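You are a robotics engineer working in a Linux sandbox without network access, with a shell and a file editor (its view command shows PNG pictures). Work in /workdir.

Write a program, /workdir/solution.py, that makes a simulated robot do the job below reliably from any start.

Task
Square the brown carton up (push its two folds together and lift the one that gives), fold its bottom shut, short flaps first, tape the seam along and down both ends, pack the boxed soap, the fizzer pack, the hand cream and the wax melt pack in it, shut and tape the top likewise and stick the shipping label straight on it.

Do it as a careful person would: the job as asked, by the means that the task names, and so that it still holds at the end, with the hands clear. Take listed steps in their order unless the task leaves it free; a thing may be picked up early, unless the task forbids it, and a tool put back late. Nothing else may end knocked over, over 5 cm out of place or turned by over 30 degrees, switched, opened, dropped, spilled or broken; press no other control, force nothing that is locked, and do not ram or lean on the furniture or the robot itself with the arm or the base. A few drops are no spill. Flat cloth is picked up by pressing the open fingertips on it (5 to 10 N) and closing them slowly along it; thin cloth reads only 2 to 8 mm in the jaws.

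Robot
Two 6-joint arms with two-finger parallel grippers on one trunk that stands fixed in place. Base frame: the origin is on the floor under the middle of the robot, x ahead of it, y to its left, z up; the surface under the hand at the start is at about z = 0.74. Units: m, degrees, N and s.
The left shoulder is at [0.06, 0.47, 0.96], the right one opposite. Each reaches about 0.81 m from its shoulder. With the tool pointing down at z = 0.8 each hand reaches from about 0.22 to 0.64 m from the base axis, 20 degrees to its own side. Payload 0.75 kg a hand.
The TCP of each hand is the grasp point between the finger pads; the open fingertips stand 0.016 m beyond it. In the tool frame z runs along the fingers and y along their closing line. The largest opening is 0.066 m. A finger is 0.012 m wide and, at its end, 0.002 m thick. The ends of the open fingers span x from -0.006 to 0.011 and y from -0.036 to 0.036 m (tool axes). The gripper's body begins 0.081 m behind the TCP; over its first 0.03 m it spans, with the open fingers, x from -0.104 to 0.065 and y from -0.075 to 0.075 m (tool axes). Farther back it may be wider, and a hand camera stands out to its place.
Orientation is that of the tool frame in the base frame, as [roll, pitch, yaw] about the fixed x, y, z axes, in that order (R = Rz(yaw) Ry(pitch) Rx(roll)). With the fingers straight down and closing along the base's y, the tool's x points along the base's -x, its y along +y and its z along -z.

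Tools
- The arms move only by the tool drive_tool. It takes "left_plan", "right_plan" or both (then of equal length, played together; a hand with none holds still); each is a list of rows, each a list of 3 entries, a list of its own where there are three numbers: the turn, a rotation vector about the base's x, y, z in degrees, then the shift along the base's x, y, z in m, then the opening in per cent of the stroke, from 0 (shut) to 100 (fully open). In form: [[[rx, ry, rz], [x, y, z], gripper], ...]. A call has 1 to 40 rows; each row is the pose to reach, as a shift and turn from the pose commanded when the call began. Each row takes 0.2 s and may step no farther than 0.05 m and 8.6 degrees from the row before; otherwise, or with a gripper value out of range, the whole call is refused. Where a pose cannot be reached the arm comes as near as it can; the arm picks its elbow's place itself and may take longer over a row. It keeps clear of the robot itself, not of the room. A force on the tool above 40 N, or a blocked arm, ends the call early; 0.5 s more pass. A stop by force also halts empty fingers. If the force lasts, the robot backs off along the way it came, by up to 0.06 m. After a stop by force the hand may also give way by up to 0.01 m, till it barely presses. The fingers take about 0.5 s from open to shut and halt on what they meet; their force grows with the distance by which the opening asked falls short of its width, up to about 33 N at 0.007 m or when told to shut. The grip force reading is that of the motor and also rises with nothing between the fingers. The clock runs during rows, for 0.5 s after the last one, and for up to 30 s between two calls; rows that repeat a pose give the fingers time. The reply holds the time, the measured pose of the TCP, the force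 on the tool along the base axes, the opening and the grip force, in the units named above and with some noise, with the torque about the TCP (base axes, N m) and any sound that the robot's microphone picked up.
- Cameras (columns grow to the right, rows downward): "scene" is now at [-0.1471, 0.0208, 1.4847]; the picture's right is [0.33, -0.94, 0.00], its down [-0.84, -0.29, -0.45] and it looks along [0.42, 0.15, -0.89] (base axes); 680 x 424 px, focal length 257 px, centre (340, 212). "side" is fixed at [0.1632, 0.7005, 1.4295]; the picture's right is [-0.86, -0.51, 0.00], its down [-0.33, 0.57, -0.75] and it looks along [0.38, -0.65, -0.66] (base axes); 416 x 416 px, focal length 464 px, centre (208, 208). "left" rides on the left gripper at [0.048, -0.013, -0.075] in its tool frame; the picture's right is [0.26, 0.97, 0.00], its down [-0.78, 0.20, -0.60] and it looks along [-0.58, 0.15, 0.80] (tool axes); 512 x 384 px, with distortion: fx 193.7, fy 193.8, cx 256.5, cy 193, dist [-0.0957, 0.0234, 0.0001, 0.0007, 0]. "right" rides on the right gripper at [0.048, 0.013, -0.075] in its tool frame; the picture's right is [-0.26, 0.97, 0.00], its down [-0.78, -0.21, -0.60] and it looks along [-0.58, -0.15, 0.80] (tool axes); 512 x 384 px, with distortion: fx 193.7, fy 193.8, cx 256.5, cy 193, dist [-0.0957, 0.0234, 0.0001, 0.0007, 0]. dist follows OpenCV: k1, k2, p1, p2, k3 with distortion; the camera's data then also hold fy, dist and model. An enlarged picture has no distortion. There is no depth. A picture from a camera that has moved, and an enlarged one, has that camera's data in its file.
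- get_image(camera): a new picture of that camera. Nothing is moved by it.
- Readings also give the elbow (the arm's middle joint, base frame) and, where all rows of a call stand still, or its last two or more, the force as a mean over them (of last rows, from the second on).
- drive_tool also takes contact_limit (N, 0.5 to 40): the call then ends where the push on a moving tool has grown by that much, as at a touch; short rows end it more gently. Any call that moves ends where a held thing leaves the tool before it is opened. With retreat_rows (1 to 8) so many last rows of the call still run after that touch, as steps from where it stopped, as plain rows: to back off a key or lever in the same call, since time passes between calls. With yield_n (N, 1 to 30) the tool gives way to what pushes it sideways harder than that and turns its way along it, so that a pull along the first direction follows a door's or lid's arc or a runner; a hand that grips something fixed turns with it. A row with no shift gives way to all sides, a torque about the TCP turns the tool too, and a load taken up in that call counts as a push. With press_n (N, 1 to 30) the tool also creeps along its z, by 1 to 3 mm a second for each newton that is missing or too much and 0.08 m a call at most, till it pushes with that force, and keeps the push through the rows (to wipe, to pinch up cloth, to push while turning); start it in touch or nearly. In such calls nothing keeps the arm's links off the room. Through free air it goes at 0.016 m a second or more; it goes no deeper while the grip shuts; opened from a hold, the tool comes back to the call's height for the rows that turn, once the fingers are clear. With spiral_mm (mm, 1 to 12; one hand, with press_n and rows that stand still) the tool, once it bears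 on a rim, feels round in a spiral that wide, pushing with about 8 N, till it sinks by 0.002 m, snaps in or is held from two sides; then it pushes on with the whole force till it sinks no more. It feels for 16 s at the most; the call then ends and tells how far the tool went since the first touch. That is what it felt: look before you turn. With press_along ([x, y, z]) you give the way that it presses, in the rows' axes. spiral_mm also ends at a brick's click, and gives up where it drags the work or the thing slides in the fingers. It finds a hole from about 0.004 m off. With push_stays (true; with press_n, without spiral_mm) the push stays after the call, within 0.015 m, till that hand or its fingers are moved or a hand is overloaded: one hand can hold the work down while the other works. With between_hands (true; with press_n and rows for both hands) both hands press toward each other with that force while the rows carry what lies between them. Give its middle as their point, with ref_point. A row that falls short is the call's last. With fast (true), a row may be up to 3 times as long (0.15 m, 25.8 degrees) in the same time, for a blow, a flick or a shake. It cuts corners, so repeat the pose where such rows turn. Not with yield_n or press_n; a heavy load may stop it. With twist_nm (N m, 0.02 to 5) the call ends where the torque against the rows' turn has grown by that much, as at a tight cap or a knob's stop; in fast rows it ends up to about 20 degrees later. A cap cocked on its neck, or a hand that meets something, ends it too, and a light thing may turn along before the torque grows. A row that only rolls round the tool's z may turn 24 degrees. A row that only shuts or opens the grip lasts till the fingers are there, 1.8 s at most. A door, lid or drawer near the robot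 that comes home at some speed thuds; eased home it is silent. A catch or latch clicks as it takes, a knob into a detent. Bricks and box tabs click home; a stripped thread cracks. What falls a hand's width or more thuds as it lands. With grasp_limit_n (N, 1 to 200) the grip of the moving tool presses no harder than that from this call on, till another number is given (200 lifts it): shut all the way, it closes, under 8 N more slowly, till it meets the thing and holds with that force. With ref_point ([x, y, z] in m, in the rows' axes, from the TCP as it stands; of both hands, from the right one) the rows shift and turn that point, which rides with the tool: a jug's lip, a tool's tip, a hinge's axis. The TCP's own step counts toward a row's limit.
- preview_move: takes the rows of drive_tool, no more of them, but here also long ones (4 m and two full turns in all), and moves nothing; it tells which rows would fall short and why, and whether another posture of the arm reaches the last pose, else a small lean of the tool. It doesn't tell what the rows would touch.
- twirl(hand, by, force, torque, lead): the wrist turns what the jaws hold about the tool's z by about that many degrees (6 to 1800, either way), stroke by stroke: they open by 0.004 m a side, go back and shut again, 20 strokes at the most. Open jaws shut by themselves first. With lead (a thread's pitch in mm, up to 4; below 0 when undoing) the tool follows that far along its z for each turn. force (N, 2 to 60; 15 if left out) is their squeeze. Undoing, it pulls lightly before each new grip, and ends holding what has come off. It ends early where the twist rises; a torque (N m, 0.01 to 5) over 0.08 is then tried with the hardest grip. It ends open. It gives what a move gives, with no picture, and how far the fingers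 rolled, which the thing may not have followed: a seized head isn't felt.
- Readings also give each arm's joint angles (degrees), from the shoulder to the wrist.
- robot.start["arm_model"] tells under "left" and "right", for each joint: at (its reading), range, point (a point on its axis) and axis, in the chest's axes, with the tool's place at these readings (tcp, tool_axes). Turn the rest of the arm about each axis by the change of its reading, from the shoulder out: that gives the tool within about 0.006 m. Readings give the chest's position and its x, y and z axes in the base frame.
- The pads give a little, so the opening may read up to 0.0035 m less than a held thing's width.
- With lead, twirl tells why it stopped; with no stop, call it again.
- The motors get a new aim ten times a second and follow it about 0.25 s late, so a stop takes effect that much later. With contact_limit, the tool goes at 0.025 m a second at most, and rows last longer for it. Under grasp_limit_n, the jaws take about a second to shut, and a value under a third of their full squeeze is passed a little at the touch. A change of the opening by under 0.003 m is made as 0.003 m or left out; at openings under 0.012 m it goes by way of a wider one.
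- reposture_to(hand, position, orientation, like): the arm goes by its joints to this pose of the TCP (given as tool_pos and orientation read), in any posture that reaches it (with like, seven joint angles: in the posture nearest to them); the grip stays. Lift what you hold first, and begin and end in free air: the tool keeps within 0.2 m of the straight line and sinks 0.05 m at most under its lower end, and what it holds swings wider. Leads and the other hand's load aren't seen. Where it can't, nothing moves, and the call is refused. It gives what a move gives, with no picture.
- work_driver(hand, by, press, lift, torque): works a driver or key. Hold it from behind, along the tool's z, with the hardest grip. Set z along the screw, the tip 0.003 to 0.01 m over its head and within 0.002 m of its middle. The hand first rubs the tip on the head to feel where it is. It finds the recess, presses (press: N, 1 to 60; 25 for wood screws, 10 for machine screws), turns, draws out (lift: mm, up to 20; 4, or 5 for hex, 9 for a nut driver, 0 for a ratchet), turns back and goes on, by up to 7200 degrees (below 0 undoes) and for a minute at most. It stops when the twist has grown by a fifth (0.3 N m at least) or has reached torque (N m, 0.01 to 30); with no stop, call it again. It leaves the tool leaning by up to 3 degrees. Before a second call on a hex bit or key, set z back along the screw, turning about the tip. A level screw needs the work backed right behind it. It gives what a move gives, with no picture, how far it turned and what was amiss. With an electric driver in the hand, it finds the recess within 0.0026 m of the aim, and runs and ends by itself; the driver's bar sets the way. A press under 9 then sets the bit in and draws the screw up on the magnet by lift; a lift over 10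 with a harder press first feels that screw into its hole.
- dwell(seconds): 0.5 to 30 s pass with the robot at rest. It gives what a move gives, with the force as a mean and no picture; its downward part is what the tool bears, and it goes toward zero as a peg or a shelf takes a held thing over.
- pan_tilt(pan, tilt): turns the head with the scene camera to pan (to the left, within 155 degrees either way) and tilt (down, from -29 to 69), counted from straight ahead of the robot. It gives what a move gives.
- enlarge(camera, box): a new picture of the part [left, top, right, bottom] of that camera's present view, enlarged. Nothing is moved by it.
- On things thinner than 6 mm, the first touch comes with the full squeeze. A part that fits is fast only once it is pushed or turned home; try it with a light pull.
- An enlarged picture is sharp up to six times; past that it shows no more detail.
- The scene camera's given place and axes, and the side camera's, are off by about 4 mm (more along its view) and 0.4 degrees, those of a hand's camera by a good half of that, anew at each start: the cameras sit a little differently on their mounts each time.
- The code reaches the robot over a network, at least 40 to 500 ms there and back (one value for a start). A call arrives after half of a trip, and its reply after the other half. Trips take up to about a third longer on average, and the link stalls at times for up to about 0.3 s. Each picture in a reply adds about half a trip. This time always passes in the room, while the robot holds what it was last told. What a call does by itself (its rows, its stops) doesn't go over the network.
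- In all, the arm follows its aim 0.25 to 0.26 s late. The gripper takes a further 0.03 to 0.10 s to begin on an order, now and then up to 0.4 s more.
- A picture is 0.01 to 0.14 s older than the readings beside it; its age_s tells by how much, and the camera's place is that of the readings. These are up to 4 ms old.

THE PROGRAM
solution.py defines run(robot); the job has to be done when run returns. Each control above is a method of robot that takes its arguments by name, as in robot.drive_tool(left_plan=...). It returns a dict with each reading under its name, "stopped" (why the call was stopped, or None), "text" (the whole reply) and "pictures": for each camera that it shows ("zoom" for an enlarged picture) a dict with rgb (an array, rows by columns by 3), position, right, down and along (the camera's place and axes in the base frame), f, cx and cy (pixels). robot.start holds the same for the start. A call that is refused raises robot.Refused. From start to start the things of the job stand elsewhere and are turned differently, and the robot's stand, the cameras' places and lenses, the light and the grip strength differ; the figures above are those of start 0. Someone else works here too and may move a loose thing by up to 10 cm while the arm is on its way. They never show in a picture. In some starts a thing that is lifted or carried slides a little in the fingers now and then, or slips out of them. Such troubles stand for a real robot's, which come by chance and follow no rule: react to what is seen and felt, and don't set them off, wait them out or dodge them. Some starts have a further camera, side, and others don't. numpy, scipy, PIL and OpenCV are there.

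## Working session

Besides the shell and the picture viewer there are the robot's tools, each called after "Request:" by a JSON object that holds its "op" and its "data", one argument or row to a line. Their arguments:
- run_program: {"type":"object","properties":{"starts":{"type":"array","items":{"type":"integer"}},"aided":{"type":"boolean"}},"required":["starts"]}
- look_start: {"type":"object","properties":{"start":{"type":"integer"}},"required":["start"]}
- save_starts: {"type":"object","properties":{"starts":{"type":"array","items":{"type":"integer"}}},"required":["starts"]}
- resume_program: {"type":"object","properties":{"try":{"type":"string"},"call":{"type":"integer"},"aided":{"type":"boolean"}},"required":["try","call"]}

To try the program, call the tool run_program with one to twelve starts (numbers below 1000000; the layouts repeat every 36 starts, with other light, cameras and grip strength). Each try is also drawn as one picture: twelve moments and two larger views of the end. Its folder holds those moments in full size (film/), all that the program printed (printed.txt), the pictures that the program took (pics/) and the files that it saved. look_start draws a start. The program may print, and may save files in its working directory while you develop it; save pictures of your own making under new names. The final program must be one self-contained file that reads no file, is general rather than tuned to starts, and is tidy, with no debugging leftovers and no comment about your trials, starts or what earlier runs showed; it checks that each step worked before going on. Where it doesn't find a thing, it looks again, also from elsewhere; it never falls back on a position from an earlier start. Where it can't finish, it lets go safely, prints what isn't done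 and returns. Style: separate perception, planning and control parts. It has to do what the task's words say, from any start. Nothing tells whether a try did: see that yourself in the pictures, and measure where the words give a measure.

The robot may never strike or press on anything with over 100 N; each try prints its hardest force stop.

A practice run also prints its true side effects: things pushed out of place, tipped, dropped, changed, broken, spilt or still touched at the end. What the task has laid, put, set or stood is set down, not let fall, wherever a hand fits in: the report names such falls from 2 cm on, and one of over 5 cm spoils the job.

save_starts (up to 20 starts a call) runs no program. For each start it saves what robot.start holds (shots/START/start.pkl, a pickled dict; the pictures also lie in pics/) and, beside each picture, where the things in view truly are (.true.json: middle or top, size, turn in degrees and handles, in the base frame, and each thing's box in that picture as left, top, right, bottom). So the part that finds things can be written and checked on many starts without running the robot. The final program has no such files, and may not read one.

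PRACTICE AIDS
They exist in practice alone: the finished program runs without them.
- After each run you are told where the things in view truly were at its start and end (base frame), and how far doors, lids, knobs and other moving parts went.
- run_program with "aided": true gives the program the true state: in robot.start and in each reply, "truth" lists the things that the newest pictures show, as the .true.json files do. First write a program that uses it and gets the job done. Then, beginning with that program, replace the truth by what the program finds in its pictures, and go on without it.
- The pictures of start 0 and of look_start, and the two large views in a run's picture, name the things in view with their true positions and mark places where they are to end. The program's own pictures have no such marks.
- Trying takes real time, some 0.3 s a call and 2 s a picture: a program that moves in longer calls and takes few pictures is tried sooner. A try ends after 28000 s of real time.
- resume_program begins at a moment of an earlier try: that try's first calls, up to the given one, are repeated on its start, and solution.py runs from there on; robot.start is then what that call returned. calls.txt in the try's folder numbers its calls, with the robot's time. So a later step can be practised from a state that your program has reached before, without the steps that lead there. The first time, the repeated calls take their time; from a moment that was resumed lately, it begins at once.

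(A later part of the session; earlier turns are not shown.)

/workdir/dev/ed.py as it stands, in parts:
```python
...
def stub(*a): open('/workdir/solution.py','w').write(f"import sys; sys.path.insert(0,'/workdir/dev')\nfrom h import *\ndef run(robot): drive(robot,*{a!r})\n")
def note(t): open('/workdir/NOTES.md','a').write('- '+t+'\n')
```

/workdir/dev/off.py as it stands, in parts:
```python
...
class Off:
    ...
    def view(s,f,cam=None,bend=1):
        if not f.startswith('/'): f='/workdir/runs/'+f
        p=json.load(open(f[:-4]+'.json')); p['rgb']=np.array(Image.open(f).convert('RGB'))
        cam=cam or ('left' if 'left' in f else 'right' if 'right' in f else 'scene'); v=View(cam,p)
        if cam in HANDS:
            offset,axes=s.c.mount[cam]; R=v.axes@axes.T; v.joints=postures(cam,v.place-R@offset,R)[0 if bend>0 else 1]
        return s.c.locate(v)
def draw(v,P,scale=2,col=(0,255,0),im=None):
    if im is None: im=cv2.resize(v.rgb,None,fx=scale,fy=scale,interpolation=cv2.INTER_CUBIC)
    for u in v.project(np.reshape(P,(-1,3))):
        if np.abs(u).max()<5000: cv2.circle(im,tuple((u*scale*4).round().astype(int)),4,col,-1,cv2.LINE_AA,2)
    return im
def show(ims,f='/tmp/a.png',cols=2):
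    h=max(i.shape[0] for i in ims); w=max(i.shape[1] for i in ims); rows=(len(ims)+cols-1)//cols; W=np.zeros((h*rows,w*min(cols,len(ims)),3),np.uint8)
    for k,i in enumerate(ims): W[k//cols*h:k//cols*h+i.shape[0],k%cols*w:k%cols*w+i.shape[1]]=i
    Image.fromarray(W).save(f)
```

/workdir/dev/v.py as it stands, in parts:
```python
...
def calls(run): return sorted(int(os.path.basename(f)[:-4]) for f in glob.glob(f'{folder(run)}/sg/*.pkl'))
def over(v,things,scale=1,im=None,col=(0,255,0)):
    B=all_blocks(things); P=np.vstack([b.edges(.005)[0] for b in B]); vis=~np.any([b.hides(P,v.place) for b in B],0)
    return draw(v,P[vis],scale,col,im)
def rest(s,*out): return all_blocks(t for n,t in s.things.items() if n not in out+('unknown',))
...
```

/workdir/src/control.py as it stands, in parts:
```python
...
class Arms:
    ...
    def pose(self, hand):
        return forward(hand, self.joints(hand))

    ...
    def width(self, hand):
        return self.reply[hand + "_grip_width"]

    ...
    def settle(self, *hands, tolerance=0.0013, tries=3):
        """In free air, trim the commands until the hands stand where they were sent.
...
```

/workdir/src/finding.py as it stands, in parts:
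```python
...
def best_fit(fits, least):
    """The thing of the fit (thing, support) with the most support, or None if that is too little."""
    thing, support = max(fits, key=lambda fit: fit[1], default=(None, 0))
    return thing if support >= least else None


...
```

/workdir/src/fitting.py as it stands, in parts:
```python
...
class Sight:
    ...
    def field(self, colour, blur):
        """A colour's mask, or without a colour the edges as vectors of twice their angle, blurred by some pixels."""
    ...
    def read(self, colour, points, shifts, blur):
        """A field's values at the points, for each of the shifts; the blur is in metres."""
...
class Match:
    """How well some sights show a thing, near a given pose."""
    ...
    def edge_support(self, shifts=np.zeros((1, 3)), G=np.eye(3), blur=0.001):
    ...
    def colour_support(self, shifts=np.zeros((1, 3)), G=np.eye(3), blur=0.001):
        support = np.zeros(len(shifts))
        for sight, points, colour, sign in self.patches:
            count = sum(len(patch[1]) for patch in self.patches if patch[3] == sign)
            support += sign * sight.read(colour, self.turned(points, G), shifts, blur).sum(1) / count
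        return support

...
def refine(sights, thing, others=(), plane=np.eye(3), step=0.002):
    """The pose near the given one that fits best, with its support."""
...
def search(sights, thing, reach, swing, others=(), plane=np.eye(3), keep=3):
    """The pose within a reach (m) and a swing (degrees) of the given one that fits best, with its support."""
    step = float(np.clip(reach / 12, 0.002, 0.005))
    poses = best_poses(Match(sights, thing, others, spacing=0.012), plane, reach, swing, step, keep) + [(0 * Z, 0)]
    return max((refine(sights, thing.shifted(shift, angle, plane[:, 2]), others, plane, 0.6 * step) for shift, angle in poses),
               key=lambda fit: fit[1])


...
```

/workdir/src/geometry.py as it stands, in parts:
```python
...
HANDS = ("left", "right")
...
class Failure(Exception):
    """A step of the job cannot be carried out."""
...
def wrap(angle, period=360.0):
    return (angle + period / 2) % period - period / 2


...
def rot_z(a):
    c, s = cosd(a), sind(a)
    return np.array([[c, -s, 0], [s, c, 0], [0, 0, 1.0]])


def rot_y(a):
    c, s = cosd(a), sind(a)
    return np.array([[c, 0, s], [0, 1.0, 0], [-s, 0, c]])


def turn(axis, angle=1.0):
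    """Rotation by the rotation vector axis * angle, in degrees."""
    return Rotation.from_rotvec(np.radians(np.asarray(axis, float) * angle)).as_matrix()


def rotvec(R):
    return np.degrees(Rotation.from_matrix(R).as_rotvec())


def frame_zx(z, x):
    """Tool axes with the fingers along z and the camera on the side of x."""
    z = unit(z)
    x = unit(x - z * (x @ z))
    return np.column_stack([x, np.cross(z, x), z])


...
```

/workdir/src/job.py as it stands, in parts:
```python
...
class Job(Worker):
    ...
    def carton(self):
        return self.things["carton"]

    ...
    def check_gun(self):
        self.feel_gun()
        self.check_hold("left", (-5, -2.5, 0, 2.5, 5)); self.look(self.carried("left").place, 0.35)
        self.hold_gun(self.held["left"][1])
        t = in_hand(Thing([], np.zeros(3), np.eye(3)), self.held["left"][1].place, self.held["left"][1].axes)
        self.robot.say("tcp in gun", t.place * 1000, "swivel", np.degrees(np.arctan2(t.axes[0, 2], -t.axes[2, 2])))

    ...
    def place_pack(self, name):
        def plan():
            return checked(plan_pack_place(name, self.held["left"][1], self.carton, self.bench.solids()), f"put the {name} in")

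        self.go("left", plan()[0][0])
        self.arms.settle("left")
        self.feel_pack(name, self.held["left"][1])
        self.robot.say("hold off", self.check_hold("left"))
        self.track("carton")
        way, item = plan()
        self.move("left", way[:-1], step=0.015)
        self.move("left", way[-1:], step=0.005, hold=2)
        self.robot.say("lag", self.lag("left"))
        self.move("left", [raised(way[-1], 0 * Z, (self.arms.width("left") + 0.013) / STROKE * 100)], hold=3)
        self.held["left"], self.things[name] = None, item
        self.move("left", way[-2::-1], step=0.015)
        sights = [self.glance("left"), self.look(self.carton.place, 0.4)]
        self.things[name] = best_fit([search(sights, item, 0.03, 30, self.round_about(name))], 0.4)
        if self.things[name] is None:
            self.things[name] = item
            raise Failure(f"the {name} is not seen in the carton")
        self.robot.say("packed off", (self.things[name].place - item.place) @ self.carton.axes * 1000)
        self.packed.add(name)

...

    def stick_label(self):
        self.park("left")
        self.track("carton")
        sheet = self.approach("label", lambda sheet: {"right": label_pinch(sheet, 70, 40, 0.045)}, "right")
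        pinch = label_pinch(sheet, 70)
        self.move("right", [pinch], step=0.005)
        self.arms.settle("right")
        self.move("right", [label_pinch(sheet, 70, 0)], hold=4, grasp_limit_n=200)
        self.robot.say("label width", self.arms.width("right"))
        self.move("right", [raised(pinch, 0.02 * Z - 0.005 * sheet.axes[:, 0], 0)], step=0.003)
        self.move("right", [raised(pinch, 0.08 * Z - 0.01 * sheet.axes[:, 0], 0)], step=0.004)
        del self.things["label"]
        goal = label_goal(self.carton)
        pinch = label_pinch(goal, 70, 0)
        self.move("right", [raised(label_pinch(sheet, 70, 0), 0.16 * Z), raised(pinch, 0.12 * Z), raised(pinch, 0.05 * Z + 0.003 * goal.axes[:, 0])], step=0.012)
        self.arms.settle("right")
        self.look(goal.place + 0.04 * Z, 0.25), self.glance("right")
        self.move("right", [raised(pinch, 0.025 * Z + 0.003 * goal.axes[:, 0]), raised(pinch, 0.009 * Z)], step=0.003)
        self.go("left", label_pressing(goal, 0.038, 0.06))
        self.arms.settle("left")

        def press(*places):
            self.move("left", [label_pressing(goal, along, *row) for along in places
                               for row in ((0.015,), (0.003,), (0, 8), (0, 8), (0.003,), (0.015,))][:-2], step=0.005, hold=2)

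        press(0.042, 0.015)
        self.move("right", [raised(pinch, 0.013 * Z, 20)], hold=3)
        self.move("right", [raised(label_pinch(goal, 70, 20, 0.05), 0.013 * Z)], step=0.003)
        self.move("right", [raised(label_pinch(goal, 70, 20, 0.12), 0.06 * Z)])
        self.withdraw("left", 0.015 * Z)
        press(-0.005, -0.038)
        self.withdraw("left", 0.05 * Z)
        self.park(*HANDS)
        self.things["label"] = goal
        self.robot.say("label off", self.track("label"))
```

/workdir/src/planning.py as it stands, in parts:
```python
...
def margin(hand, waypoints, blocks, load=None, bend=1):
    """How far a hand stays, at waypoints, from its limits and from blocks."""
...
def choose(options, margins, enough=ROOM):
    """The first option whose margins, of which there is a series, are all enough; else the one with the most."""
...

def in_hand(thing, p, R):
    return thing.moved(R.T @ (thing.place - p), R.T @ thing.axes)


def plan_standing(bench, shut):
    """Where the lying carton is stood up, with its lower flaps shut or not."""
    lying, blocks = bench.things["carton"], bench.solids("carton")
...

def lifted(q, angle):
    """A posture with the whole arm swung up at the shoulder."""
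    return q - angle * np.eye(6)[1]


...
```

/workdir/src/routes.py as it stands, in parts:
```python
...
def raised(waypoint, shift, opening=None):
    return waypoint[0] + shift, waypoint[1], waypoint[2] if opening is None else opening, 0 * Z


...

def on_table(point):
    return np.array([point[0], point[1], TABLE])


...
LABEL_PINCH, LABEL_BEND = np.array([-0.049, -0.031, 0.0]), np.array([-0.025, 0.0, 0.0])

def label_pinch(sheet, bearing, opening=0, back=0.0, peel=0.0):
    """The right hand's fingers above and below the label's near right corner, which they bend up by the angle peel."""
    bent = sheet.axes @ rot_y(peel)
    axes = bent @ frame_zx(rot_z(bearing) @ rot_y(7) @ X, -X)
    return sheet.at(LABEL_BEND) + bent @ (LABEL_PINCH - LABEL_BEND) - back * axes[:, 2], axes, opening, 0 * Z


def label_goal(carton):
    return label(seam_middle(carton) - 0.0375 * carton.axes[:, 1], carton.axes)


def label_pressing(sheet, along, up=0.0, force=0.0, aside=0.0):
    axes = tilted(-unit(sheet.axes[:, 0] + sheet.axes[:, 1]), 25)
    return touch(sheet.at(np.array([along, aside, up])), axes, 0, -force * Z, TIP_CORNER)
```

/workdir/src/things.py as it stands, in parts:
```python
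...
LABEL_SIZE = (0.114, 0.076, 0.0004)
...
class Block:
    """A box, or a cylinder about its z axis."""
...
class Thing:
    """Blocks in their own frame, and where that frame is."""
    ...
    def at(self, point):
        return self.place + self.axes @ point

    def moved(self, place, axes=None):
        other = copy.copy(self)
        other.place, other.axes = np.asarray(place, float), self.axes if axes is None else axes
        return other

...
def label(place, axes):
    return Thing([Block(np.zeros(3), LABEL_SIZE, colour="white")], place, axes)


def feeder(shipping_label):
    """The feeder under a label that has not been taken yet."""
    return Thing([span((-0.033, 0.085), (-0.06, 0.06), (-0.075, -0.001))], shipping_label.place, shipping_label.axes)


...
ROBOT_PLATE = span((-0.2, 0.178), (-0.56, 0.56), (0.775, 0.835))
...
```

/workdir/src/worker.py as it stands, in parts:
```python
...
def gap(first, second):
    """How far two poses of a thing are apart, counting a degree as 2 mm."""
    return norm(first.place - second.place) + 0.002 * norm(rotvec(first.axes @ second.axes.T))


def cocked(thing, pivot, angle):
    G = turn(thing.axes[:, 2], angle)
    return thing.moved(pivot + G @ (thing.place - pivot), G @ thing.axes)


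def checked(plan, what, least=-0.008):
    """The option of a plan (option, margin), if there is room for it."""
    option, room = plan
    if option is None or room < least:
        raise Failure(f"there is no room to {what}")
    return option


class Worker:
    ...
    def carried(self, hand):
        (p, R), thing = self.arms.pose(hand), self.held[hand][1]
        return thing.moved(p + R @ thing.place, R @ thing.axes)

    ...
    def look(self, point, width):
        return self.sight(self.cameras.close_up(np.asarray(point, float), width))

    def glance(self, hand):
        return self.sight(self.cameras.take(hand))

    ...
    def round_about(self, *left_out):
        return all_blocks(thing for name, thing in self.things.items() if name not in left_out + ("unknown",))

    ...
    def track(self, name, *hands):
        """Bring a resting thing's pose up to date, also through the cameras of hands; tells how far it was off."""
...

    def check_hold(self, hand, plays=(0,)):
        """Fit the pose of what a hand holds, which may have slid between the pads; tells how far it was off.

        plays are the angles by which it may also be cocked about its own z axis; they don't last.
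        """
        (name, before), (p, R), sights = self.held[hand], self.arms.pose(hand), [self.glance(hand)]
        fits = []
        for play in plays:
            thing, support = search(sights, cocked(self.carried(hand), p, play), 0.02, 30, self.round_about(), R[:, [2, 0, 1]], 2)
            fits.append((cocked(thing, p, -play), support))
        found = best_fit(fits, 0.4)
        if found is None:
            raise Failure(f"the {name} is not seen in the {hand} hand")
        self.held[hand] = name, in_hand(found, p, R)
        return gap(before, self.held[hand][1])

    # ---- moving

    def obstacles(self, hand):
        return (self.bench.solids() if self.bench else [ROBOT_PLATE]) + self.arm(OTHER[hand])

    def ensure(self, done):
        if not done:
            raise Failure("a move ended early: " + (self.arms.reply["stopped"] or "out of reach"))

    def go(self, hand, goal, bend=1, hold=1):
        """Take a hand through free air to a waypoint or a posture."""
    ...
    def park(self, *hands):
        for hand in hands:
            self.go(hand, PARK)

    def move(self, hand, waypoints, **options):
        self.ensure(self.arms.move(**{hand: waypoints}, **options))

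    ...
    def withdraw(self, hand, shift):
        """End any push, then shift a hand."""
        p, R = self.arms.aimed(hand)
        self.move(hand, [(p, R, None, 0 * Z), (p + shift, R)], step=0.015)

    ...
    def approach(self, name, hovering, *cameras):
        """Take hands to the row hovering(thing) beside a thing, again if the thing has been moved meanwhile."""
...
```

```bash
cd /workdir && dev/p <<'E'
sub('src/planning.py','''def lifted(q, angle):''','''def plan_label_pinch(sheet, carton):
    """The bearing of the fingers on the label, and the angle by which they peel it up."""
    def margins(option):
        bearing, peel = option
        yield margin("right", [label_pinch(sheet, bearing, 70, back, peel) for back in (0.035, 0)], [ROBOT_PLATE])
        yield margin("right", [raised(label_pinch(label_goal(carton), bearing), 0.009 * Z)], [ROBOT_PLATE]) + 0.005

    return choose([(70, 15), (75, 20), (80, 24), (85, 28), (90, 30)], margins)


def lifted(q, angle):''')
sub('src/things.py','''def feeder(shipping_label):''','''def drooping_label(place, axes, bends=(20, 32)):
    """The label held by its near third, from which the other two hang down at some angles."""
    size = np.array(LABEL_SIZE) / [3, 1, 1]
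    parts, crease = [], -LABEL_SIZE[0] / 2 * X
    for bend in (0, *bends):
        along = size[0] * rot_y(bend) @ X
        parts.append(Block(crease + along / 2, size, rot_y(bend), "white"))
        crease = crease + along
    return Thing(parts, place, axes)


def feeder(shipping_label):''')
s=open('src/job.py').read(); i=s.index('    def stick_label(self):')
open('src/job.py','w').write(s[:i]+'''    def stick_label(self):
        self.park("left")
        self.track("carton")
        bearing = self.take_label()
        self.lay_label(bearing)

    def take_label(self):
        """Pinch the label's overhanging corner and peel it off the feeder; tells the bearing of the fingers on it."""
        def plan(sheet):
            return checked(plan_label_pinch(sheet, self.carton), "take the label", 0)

        def hovering(sheet):
            bearing, peel = plan(sheet)
            return {"right": label_pinch(sheet, bearing, 70, 0.035, peel)}

        bearing, peel = plan(self.things["label"])
        sheet = self.approach("label", hovering, "right")
        pinch = label_pinch(sheet, bearing, 70, 0, peel)
        self.move("right", [raised(pinch, -0.004 * Z)], step=0.005)
        self.arms.settle("right")
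        self.look(sheet.place, 0.25), self.glance("right")
        self.move("right", [raised(pinch, 0 * Z, 0)], hold=4, grasp_limit_n=200)
        self.look(sheet.place, 0.25)
        self.robot.say("label width", self.arms.width("right"), bearing, peel)
        self.move("right", [raised(pinch, 0.02 * Z, 0)], step=0.003)
        self.move("right", [raised(label_pinch(sheet, bearing), 0.085 * Z)], step=0.004)
        del self.things["label"]
        self.held["right"] = "label", in_hand(drooping_label(sheet.place, sheet.axes), *label_pinch(sheet, bearing)[:2])
        self.look(sheet.place + 0.07 * Z, 0.25), self.glance("right")
        return bearing

    def lay_label(self, bearing):
        goal = label_goal(self.carton)
        pinch = label_pinch(goal, bearing)
        self.go("right", raised(pinch, 0.06 * Z + 0.003 * goal.axes[:, 0]))
        self.arms.settle("right")
        self.look(goal.place + 0.04 * Z, 0.25), self.glance("right")
        self.move("right", [raised(pinch, 0.025 * Z + 0.003 * goal.axes[:, 0]), raised(pinch, 0.009 * Z)], step=0.003)
        self.held["right"] = None
        self.go("left", label_pressing(goal, 0.038, 0.06))
        self.arms.settle("left")

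        def press(*places):
            self.move("left", [label_pressing(goal, along, *row) for along in places
                               for row in ((0.015,), (0.003,), (0, 8), (0, 8), (0.003,), (0.015,))][:-2], step=0.005, hold=2)

        press(0.042, 0.015)
        self.look(goal.place, 0.25)
        self.move("right", [raised(pinch, 0.013 * Z, 20)], hold=3)
        self.move("right", [raised(label_pinch(goal, bearing, 20, 0.05), 0.013 * Z)], step=0.003)
        self.move("right", [raised(label_pinch(goal, bearing, 20, 0.1), 0.06 * Z)])
        self.withdraw("left", 0.015 * Z)
        press(-0.005, -0.038)
        self.withdraw("left", 0.05 * Z)
        self.park(*HANDS)
        self.things["label"] = goal
        self.robot.say("label off", self.track("label"))
''')
stub('078_start4',14,99)
E
grep SAVED runs/078_start4/dev.log
```

```text
[421] SAVED s13
[432] SAVED s14
[435] SAVED failed
```

Request:
{"op": "resume_program", "data": {
  "try": "078_start4",
  "call": 432,
  "aided": true
}}

```text
start 4: the program ran to its end; ended at 1419 s after 34 calls; force stops 0; side effects: none; picture: runs/079_start4/film.png
truly, at the start (base frame, m): brown carton middle [0.329, 0.101, 0.742], turned -79.0 degrees; boxed soap middle [0.576, 0.211, 0.763], turned 70.0 degrees; brown carton inside top [0.286, 0.092, 0.818], turned -79.0 degrees; fizzer pack middle [0.612, 0.308, 0.767], turned 70.0 degrees; hand cream middle [0.5, 0.241, 0.764], turned 70.0 degrees; wax melt pack middle [0.538, 0.339, 0.761], turned 70.0 degrees; shipping label middle [0.338, -0.268, 0.815], turned -95.0 degrees; pink rosette middle [0.438, 0.474, 0.786], turned -90.0 degrees; brown carton back bottom flap middle [0.272, -0.063, 0.751], turned to 0.0 degrees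 (shut 90.0, open 0.0); brown carton back wall middle [0.359, -0.046, 0.751], turned to 178.0 degrees (shut 90.0, open 0.0); brown carton right bottom flap middle [0.283, -0.097, 0.744], turned to -0.0 degrees (shut 90.0, open 0.0); brown carton right wall middle [0.366, -0.08, 0.744], turned to 2.0 degrees (shut 90.0, open 0.0); hat box price card middle [0.512, 0.47, 0.783], turned -90.0 degrees; brown carton front bottom flap middle [0.242, 0.084, 0.742], turned to 0.0 degrees (shut 90.0, open 0.0); greeting card pick middle [0.578, 0.472, 0.805], turned -90.0 degrees; brown carton left bottom flap middle [0.239, 0.119, 0.748], turned to 0.0 degrees (shut 90.0, open 0.0)
truly, at the end (base frame, m): brown carton middle [0.381, 0.031, 0.792], turned -134.0 degrees; boxed soap middle [0.32, 0.028, 0.762], turned 46.0 degrees; shipping label middle [0.351, 0.056, 0.845], turned -45.0 degrees; pink rosette middle [0.438, 0.474, 0.786], turned -90.0 degrees; greeting card pick middle [0.578, 0.472, 0.805], turned -90.0 degrees; hat box price card middle [0.512, 0.47, 0.783], turned -90.0 degrees; green foam riser middle [0.518, 0.577, 0.777], turned -90.0 degrees; pink soap rose middle [0.651, 0.602, 0.789], turned -90.0 degrees; pink hat box middle [0.536, 0.78, 0.781], turned -90.0 degrees; trimmings board middle [0.548, 0.535, 0.759], turned -90.0 degrees; pink soap rose middle [0.651, 0.535, 0.789], turned -90.0 degrees; red soap rose middle [0.649, 0.467, 0.789], turned -90.0 degrees
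truly, parts that move: brown carton back bottom flap turns from 90 (shut) to 0 (open) degrees: 0 at the start, 0 to 0 on the way, 0 at the end; brown carton back wall turns from 90 (shut) to 0 (open) degrees: 178 at the start, 89.2 to 178 on the way, 89.2 at the end; brown carton right bottom flap turns from 90 (shut) to 0 (open) degrees: -0 at the start, -0 to -0 on the way, -0 at the end; brown carton right wall turns from 90 (shut) to 0 (open) degrees: 2 at the start, 2 to 90.8 on the way, 90.8 at the end; brown carton front bottom flap turns from 90 (shut) to 0 (open) degrees: 0 at the start, 0 to 90 on the way, 90 at the end; brown carton left bottom flap turns from 90 (shut) to 0 (open) degrees: 0 at the start, 0 to 0 on the way, 0 at the end; brown carton back top flap turns from 90 (shut) to 0 (open) degrees: 50.4 at the start, 50.4 to 90.3 on the way, 90.2 at the end; brown carton front top flap turns from 90 (shut) to 0 (open) degrees: 45.7 at the start, 45.7 to 90.3 on the way, 90.3 at the end
done 466
```

```bash
cd /workdir && W=170 dev/l 079 432 500 | head -40; W=130 dev/t 079 434 470 | sed 's/|.*//'; dev/p <<'E'
C=calls(79); print(C)
ims=[]
for n in C[3:]:
    s=sg(79,n)
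    if s.view.camera in HANDS: continue
    T=[s.held['right'][1].moved(s.poses['right'][0]+s.poses['right'][1]@s.held['right'][1].place,s.poses['right'][1]@s.held['right'][1].axes)] if s.held['right'] else []
    ims.append(over(s.view,T) if T else draw(s.view,np.zeros((1,3))))
show(ims)
E
```

```text
[432] == 14 stick the label on
[433] track carton 0 (0.323,0.091,0.793 y46.7) sh90 fl[90, 90, 90, 90] | true [0.381, 0.031, 0.792] y-134.0 t90 frtf=90 letf=90 ritf=90 riw=91
[433] plan take the label 19 
[433] plan take the label 19 
[437] track label 0 (0.341,-0.261,0.815 y-3.8) | true [ 0.338 -0.268 0.815] y-95.0 t0
[442] label width 0.0 75 20
[466] track label 4 (0.349,0.063,0.846 y46.2) | true [0.351 0.056 0.845] y-45.0 t0
[466] label off 0.0037483979908642115
[434] R p[281.6,-322.6,827.2] lag[0.8,0.4,3.1] push[0,0,0] F[1,-1,2] w46 
[435] R p[281.4,-322.0,829.0] lag[1.1,-0.2,1.3] push[0,0,0] F[2,0,2] w46 
[438] R p[292.5,-289.9,818.5] lag[-0.9,0.6,0.7] push[0,0,0] F[-1,-1,3] w46 
[441] R p[294.0,-289.8,825.2] lag[-2.3,0.6,-2.0] push[0,0,0] F[3,-2,-2] w0 
[443] R p[293.2,-288.7,844.1] lag[-1.5,-0.5,-0.9] push[0,0,0] F[1,-1,-5] w0 
[444] R p[289.6,-288.3,901.0] lag[0.6,-0.9,-1.0] push[0,0,0] F[2,1,-4] w0 
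[447] R p[340.8,10.5,907.1] lag[0.4,-0.3,-1.6] push[0,0,0] F[-5,-4,2] w0 
[448] R p[343.4,10.3,907.6] lag[-2.2,-0.0,-2.1] push[0,0,0] F[2,0,2] w0 
[449] R p[340.1,9.3,901.1] lag[1.1,1.0,4.4] push[0,0,0] F[-3,-2,1] w0 
[450] R p[340.4,10.0,904.1] lag[0.7,0.2,1.4] push[0,0,0] F[-3,-2,1] w0 
[453] R p[337.8,7.9,857.1] lag[1.3,0.1,-2.6] push[0,0,0] F[1,0,3] w0 
[454] L p[374.3,86.6,919.9] lag[2.0,2.8,4.8] push[0,0,0] F[-3,4,0] w0 
[455] L p[376.6,90.4,924.8] lag[-0.3,-1.0,-0.1] push[0,0,0] F[-3,3,0] w0 
[456] L p[358.8,76.0,861.9] lag[1.7,-3.3,2.8] push[0,0,-8] F[-1,4,15] w0 
[458] R p[337.9,7.5,861.5] lag[1.2,0.6,-3.0] push[0,0,0] F[2,3,-1] w13 
[459] R p[363.6,-34.1,864.2] lag[1.6,-0.1,0.4] push[0,0,0] F[5,3,-4] w13 
[460] R p[389.9,-77.5,917.3] lag[1.3,1.1,0.4] push[0,0,0] F[5,3,-3] w13 
[461] L p[358.7,74.4,878.5] lag[1.8,-1.8,1.1] push[0,0,0] F[0,1,-3] w0 
[462] L p[323.5,36.1,861.7] lag[0.7,-2.0,3.0] push[0,0,-8] F[-1,2,14] w0 
[463] L p[324.3,35.1,913.4] lag[-0.1,-1.0,1.3] push[0,0,0] F[0,0,-2] w0 
[464] L p[344.6,600.9,1096.0] lag[-0.1,1.7,-1.5] push[0,0,0] F[4,0,1] w0 
[465] R p[343.4,-601.4,1098.4] lag[1.1,-1.3,-3.9] push[0,0,0] F[3,-2,3] w13 
[433, 436, 437, 439, 440, 442, 445, 446, 451, 452, 457, 466]
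```

View /tmp/a.png

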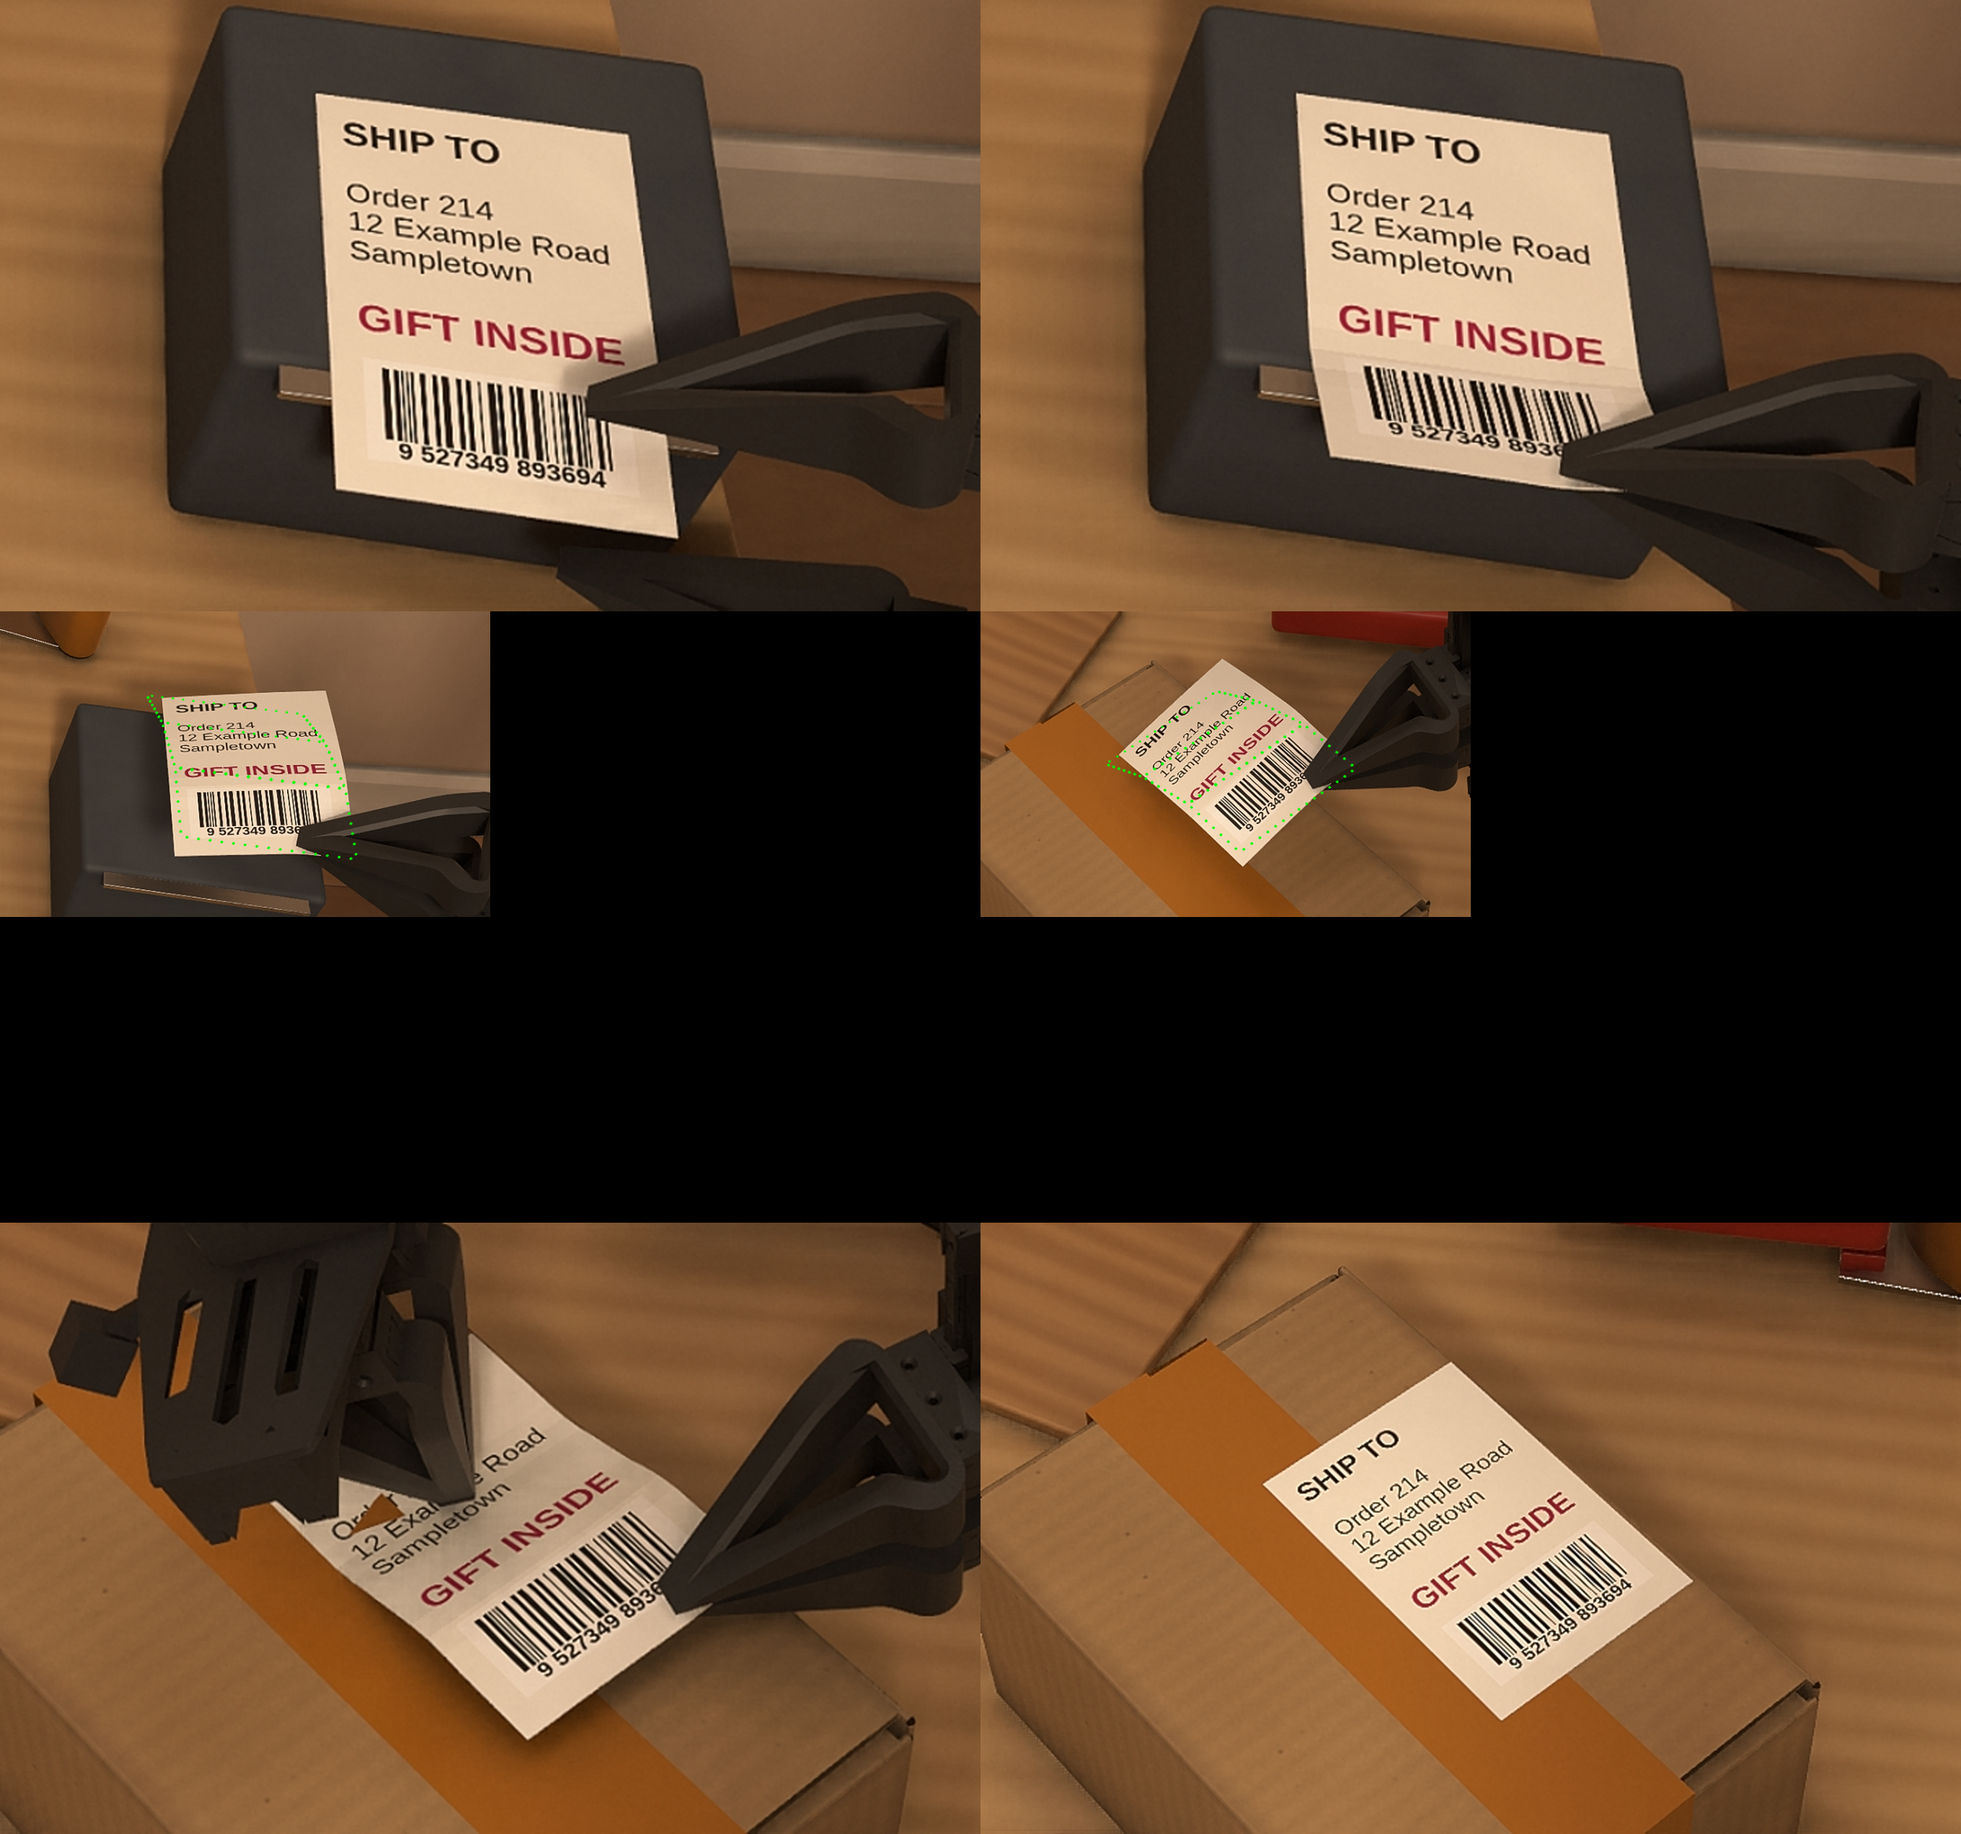

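```bash
cd /workdir && dev/p <<'E'
note("- run 079: label OK with peel roll (all steps have now worked once). keep /tmp/a.png small")
from scipy.optimize import minimize
S=[[sg(79,445),sg(79,446)],[sg(79,451),sg(79,452)]]
flat=label(np.zeros(3),np.eye(3))
def held(b): return in_hand(drooping_label(np.zeros(3),np.eye(3),b),LABEL_PINCH,frame_zx(rot_z(75)@X,-X))
for ss in S:
    p,R=ss[0].poses['right']
    def th(b): h=held(b); return h.moved(p+R@h.place,R@h.axes)
    res=[]
    for b1 in range(0,26,4):
        for b2 in range(b1,b1+21,4):
            t,su=refine(ss[:1],th((b1,b2)),[],R[:,[2,0,1]]); res.append((round(su,2),b1,b2,((t.at(LABEL_PINCH)-p)@R*1000).round(1),rotvec(t.axes@th((b1,b2)).axes.T).round(1)))
    for r in sorted(res,key=lambda r:-r[0])[:4]: print(r)
    print()
E
```

```text
(0.46, 8, 24, array([2.9, 0. , 0.3]), array([ 0. , -0.1, -0.9]))
(0.46, 12, 20, array([ 3.4, -0. ,  0.2]), array([ 0. , -0.5, -3.6]))
(0.46, 12, 24, array([ 0.4, -0. ,  1.2]), array([ 0. , -0.2, -1.7]))
(0.46, 12, 28, array([ 0.4, -0. ,  1.2]), array([ 0. , -0.2, -1.7]))

(0.5, 8, 24, array([0.7, 0. , 0.9]), array([ 0.1, -0.1, -0.9]))
(0.5, 8, 28, array([ 0.6, -0. ,  0.9]), array([ 0.1, -0.1, -0.8]))
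(0.49, 12, 24, array([-3.4, -0. , -4.2]), array([-0.3,  0.3,  3. ]))
(0.49, 12, 28, array([-3.8, -0. , -1.7]), array([-0.4,  0.4,  4.4]))
```

```bash
cd /workdir && dev/p <<'E'
S=[sg(79,445),sg(79,451)]
ims=[]
for s in S:
    p,R=s.poses['right']
    for nm,t0 in (('strip',Thing(drooping_label(0*Z,np.eye(3)).parts[:1],0*Z,np.eye(3))),('all',drooping_label(0*Z,np.eye(3),(8,24)))):
        h=in_hand(t0,LABEL_PINCH,frame_zx(rot_z(75)@X,-X)); t0=h.moved(p+R@h.place,R@h.axes)
        t,su=search([s],t0,.02,30,[],R[:,[2,0,1]],2); m=Match([s],t)
        print(nm,round(su,2),m.edge_support().round(2),m.colour_support().round(2),((t.at(LABEL_PINCH)-p)@R*1000).round(1),rotvec(t.axes@t0.axes.T).round(1))
    ims+=[over(s.view,[t]),np.dstack([s.field('white',.3)*255]*3).astype(np.uint8)]
show(ims)
E
```

```text
strip 0.67 [0.41] [0.51] [-2.  -0.  -0.9] [-0.   0.6  5. ]
all 0.47 [0.19] [0.56] [1. 0. 1.] [ 0.  -0.2 -1.2]
strip 0.67 [0.36] [0.62] [-3.  -0.   0.4] [-0.4  0.4  4.5]
all 0.5 [0.19] [0.62] [ 0.4 -0.   0.8] [ 0.  -0.  -0.5]
```

View /tmp/a.png

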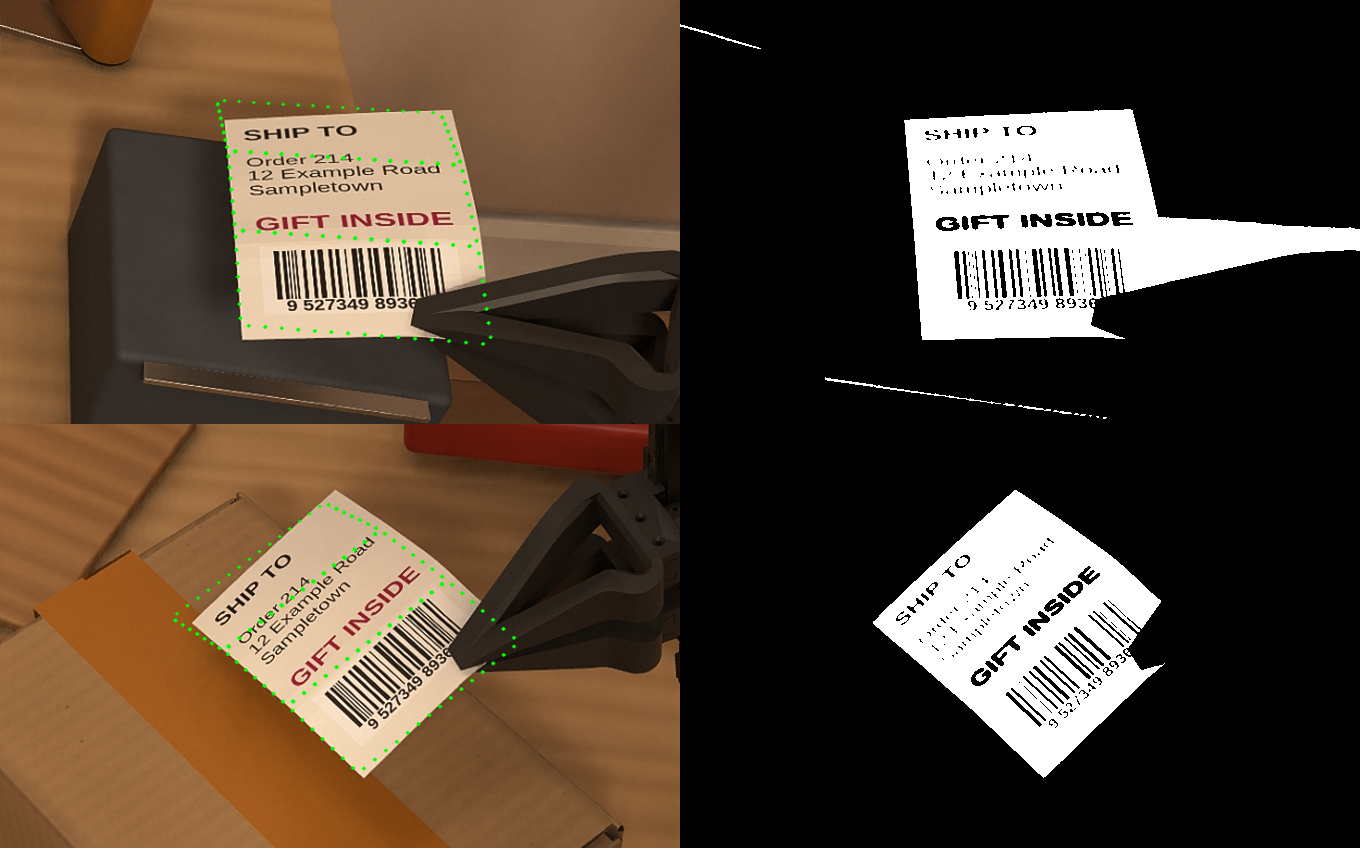

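```bash
cd /workdir && dev/p <<'E'
S=[sg(79,445),sg(79,451)]
for s in S:
    p,R=s.poses['right']; res=[]
    for sag in range(0,16,3):
      for b in((4,10),(8,14),(8,20),(12,18),(12,24),(16,24)):
        h=in_hand(cocked(drooping_label(0*Z,np.eye(3),b),LABEL_PINCH,0),LABEL_PINCH,frame_zx(rot_z(75)@X,-X)); t0=h.moved(p+R@h.place,R@h.axes)
        G=turn(t0.axes[:,0],-sag); t0=t0.moved(p+G@(t0.place-p),G@t0.axes)
        t,su=refine([s],t0,[],R[:,[2,0,1]])
        res.append((round(su,2),sag,b,((t.at(LABEL_PINCH)-p)@R*1000).round(1),rotvec(t.axes@t0.axes.T).round(1)))
    for r in sorted(res,key=lambda r:-r[0])[:5]: print(r)
    print()
E
```

```text
(0.75, 9, (12, 24), array([-1.9, -0. ,  0.4]), array([ 0. , -0.1, -0.5]))
(0.68, 12, (12, 24), array([-4. , -0. ,  0.8]), array([0., 0., 0.]))
(0.67, 6, (12, 24), array([-0.6,  0. ,  0.1]), array([ 0. , -0.1, -0.9]))
(0.67, 9, (12, 18), array([-1.6, -0. ,  0.4]), array([ 0. , -0.1, -0.5]))
(0.66, 12, (16, 24), array([-3.4, -0. ,  0.7]), array([ 0. , -0. , -0.3]))

(0.73, 9, (12, 24), array([-2.6, -0. , -1.1]), array([ 0.1, -0.1, -0.9]))
(0.73, 12, (12, 24), array([-3.9, -0. , -0.8]), array([ 0. , -0. , -0.5]))
(0.67, 12, (16, 24), array([-4.4, -0. , -0.8]), array([ 0. , -0. , -0.5]))
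(0.67, 15, (12, 24), array([-6.1,  0. , -0.7]), array([-0. ,  0. ,  0.3]))
(0.65, 6, (12, 24), array([-1.8, -0. , -0.6]), array([ 0.1, -0.1, -0.9]))
```

```bash
cd /workdir && dev/p <<'E'
sub('src/things.py','def drooping_label(place, axes, bends=(20, 32)):\n    """The label held by its near third, from which the other two hang down at some angles."""','def drooping_label(place, axes):\n    """The label held by its near third, from which the other two hang down."""')
sub('src/things.py','for bend in (0, *bends):','for bend in (0, 12, 24):')
betw('src/routes.py','def label_pinch(','def label_goal','''def label_hold(bearing):
    """How the label sits in fingers that pinch its near right corner from a bearing."""
    return in_hand(drooping_label(np.zeros(3), np.eye(3)), LABEL_PINCH, frame_zx(rot_z(bearing) @ X, -X))


def label_pinch(sheet, held, opening=0, back=0.0, peel=0.0):
    """The right hand's fingers above and below the label, whose near end they bend up by the angle peel."""
    bent = sheet.axes @ rot_y(peel)
    level = bent @ held.axes.T
    axes = turn(np.cross(bent[:, 2], level[:, 2]), 7) @ level
    return sheet.at(LABEL_BEND) - bent @ LABEL_BEND - level @ held.place - back * axes[:, 2], axes, opening, 0 * Z


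''')
sub('src/planning.py','''def in_hand(thing, p, R):
    return thing.moved(R.T @ (thing.place - p), R.T @ thing.axes)


''','')
sub('src/routes.py','''def on_table(point):''','''def in_hand(thing, p, R):
    """A thing in the axes of a tool."""
    return thing.moved(R.T @ (thing.place - p), R.T @ thing.axes)


def on_table(point):''')
betw('src/planning.py','def plan_label_pinch','def lifted','''def plan_label_pinch(sheet, carton):
    """How the label is to sit in the fingers, and the angle by which they peel it up."""
    def margins(option):
        held, peel = option
        yield margin("right", [label_pinch(sheet, held, 70, back, peel) for back in (0.035, 0)], [ROBOT_PLATE])
        yield margin("right", [raised(label_pinch(label_goal(carton), held), 0.009 * Z)], [ROBOT_PLATE]) + 0.005

    return choose([(label_hold(bearing), peel) for bearing, peel in ((75, 20), (80, 24), (85, 28), (90, 30), (68, 18))], margins)


''')
sub('src/worker.py','''def cocked(thing, pivot, angle):
    G = turn(thing.axes[:, 2], angle)''','''def cocked(thing, pivot, play):
    """A thing turned about a point by a rotation vector in its own axes."""
    G = turn(thing.axes @ play)''')
betw('src/worker.py','    def check_hold','    # ---- moving','''    def check_hold(self, hand, sight, plays=(0 * Z,)):
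        """Fit the pose of what a hand holds, which may have slid between the pads; tells how far it was off.

        plays are the rotation vectors, in its own axes, by which it may also be cocked; they don't last.
        """
        (name, before), (p, R), fits = self.held[hand], self.arms.pose(hand), []
        for play in plays:
            thing, support = search([sight], cocked(self.carried(hand), p, play), 0.02, 30, self.round_about(), R[:, [2, 0, 1]], 2)
            fits.append((cocked(thing, p, -play), support))
        found = best_fit(fits, 0.4)
        if found is None:
            raise Failure(f"the {name} is not seen in the {hand} hand")
        self.held[hand] = name, in_hand(found, p, R)
        return gap(before, self.held[hand][1])

''')
sub('src/job.py','''self.check_hold("left", (-5, -2.5, 0, 2.5, 5)); self.look(self.carried("left").place, 0.35)''','''self.check_hold("left", self.glance("left"), np.outer((-5, -2.5, 0, 2.5, 5), Z))''')
sub('src/job.py','self.check_hold("left"))','self.check_hold("left", self.glance("left")))')
s=open('src/job.py').read(); i=s.index('    def stick_label(self):')
open('src/job.py','w').write(s[:i]+'''    def stick_label(self):
        self.park("left")
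        self.track("carton")
        self.take_label()
        self.lay_label()
        self.park(*HANDS)
        self.robot.say("label off", self.track("label"))
        if abs(wrap(self.things["label"].yaw - self.carton.yaw, 180)) > 6:
            raise Spoilt("the label is not straight")

    def take_label(self):
        """Pinch the label's overhanging corner and peel it off the feeder."""
        def plan(sheet):
            return checked(plan_label_pinch(sheet, self.carton), "take the label", 0)

        def hovering(sheet):
            held, peel = plan(sheet)
            return {"right": label_pinch(sheet, held, 70, 0.035, peel)}

        sheet = self.approach("label", hovering, "right")
        held, peel = plan(sheet)
        pinch = label_pinch(sheet, held, 70, 0, peel)
        self.move("right", [raised(pinch, -0.004 * Z)], step=0.005)
        self.arms.settle("right")
        self.move("right", [raised(pinch, 0 * Z, 0)], hold=4, grasp_limit_n=200)
        self.pick_up("right", "label", held, pinch)
        self.move("right", [raised(pinch, 0.02 * Z, 0)], step=0.003)
        self.move("right", [raised(label_pinch(sheet, held), 0.085 * Z)], step=0.004)

    def lay_label(self):
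        """Lower the label till its free end lies on the carton, press that on, slip the fingers out and press the rest."""
        def pinching(up, *row):
            return raised(label_pinch(goal, self.held["right"][1], *row), up * Z + 0.003 * (up > 0.02) * goal.axes[:, 0])

        def press(*places):
            self.move("left", [label_pressing(goal, along, *row) for along in places
                               for row in ((0.015,), (0.003,), (0, 8), (0, 8), (0.003,), (0.015,))][:-2], step=0.005, hold=2)

        for _ in range(4):
            goal = label_goal(self.carton)
            self.go("right", pinching(0.065))
            self.arms.settle("right")
            slid = self.check_hold("right", self.look(self.carried("right").place, 0.25), np.outer((-5, -9, -13), X))
            self.robot.say("label slid", slid)
            if max(slid, self.track("carton")) < 0.008:
                break
        goal = label_goal(self.carton)
        self.move("right", [pinching(0.06), pinching(0.025), pinching(0.009)], step=0.003)
        away = [pinching(0.013, 20), pinching(0.013, 20, 0.05), pinching(0.06, 20, 0.1)]
        self.held["right"], self.things["label"] = None, goal
        self.go("left", label_pressing(goal, 0.038, 0.06))
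        self.arms.settle("left")
        press(0.042, 0.015)
        self.move("right", away[:1], hold=3)
        self.move("right", away[1:2], step=0.003)
        self.move("right", away[2:])
        self.withdraw("left", 0.015 * Z)
        press(-0.005, -0.038)
        self.withdraw("left", 0.05 * Z)
''')
E
sed -n 55,68p src/geometry.py
```

```text
def rot_y(a):
    c, s = cosd(a), sind(a)
    return np.array([[c, 0, s], [0, 1.0, 0], [-s, 0, c]])


def turn(axis, angle=1.0):
    """Rotation by the rotation vector axis * angle, in degrees."""
    return Rotation.from_rotvec(np.radians(np.asarray(axis, float) * angle)).as_matrix()


def rotvec(R):
    return np.degrees(Rotation.from_matrix(R).as_rotvec())
```

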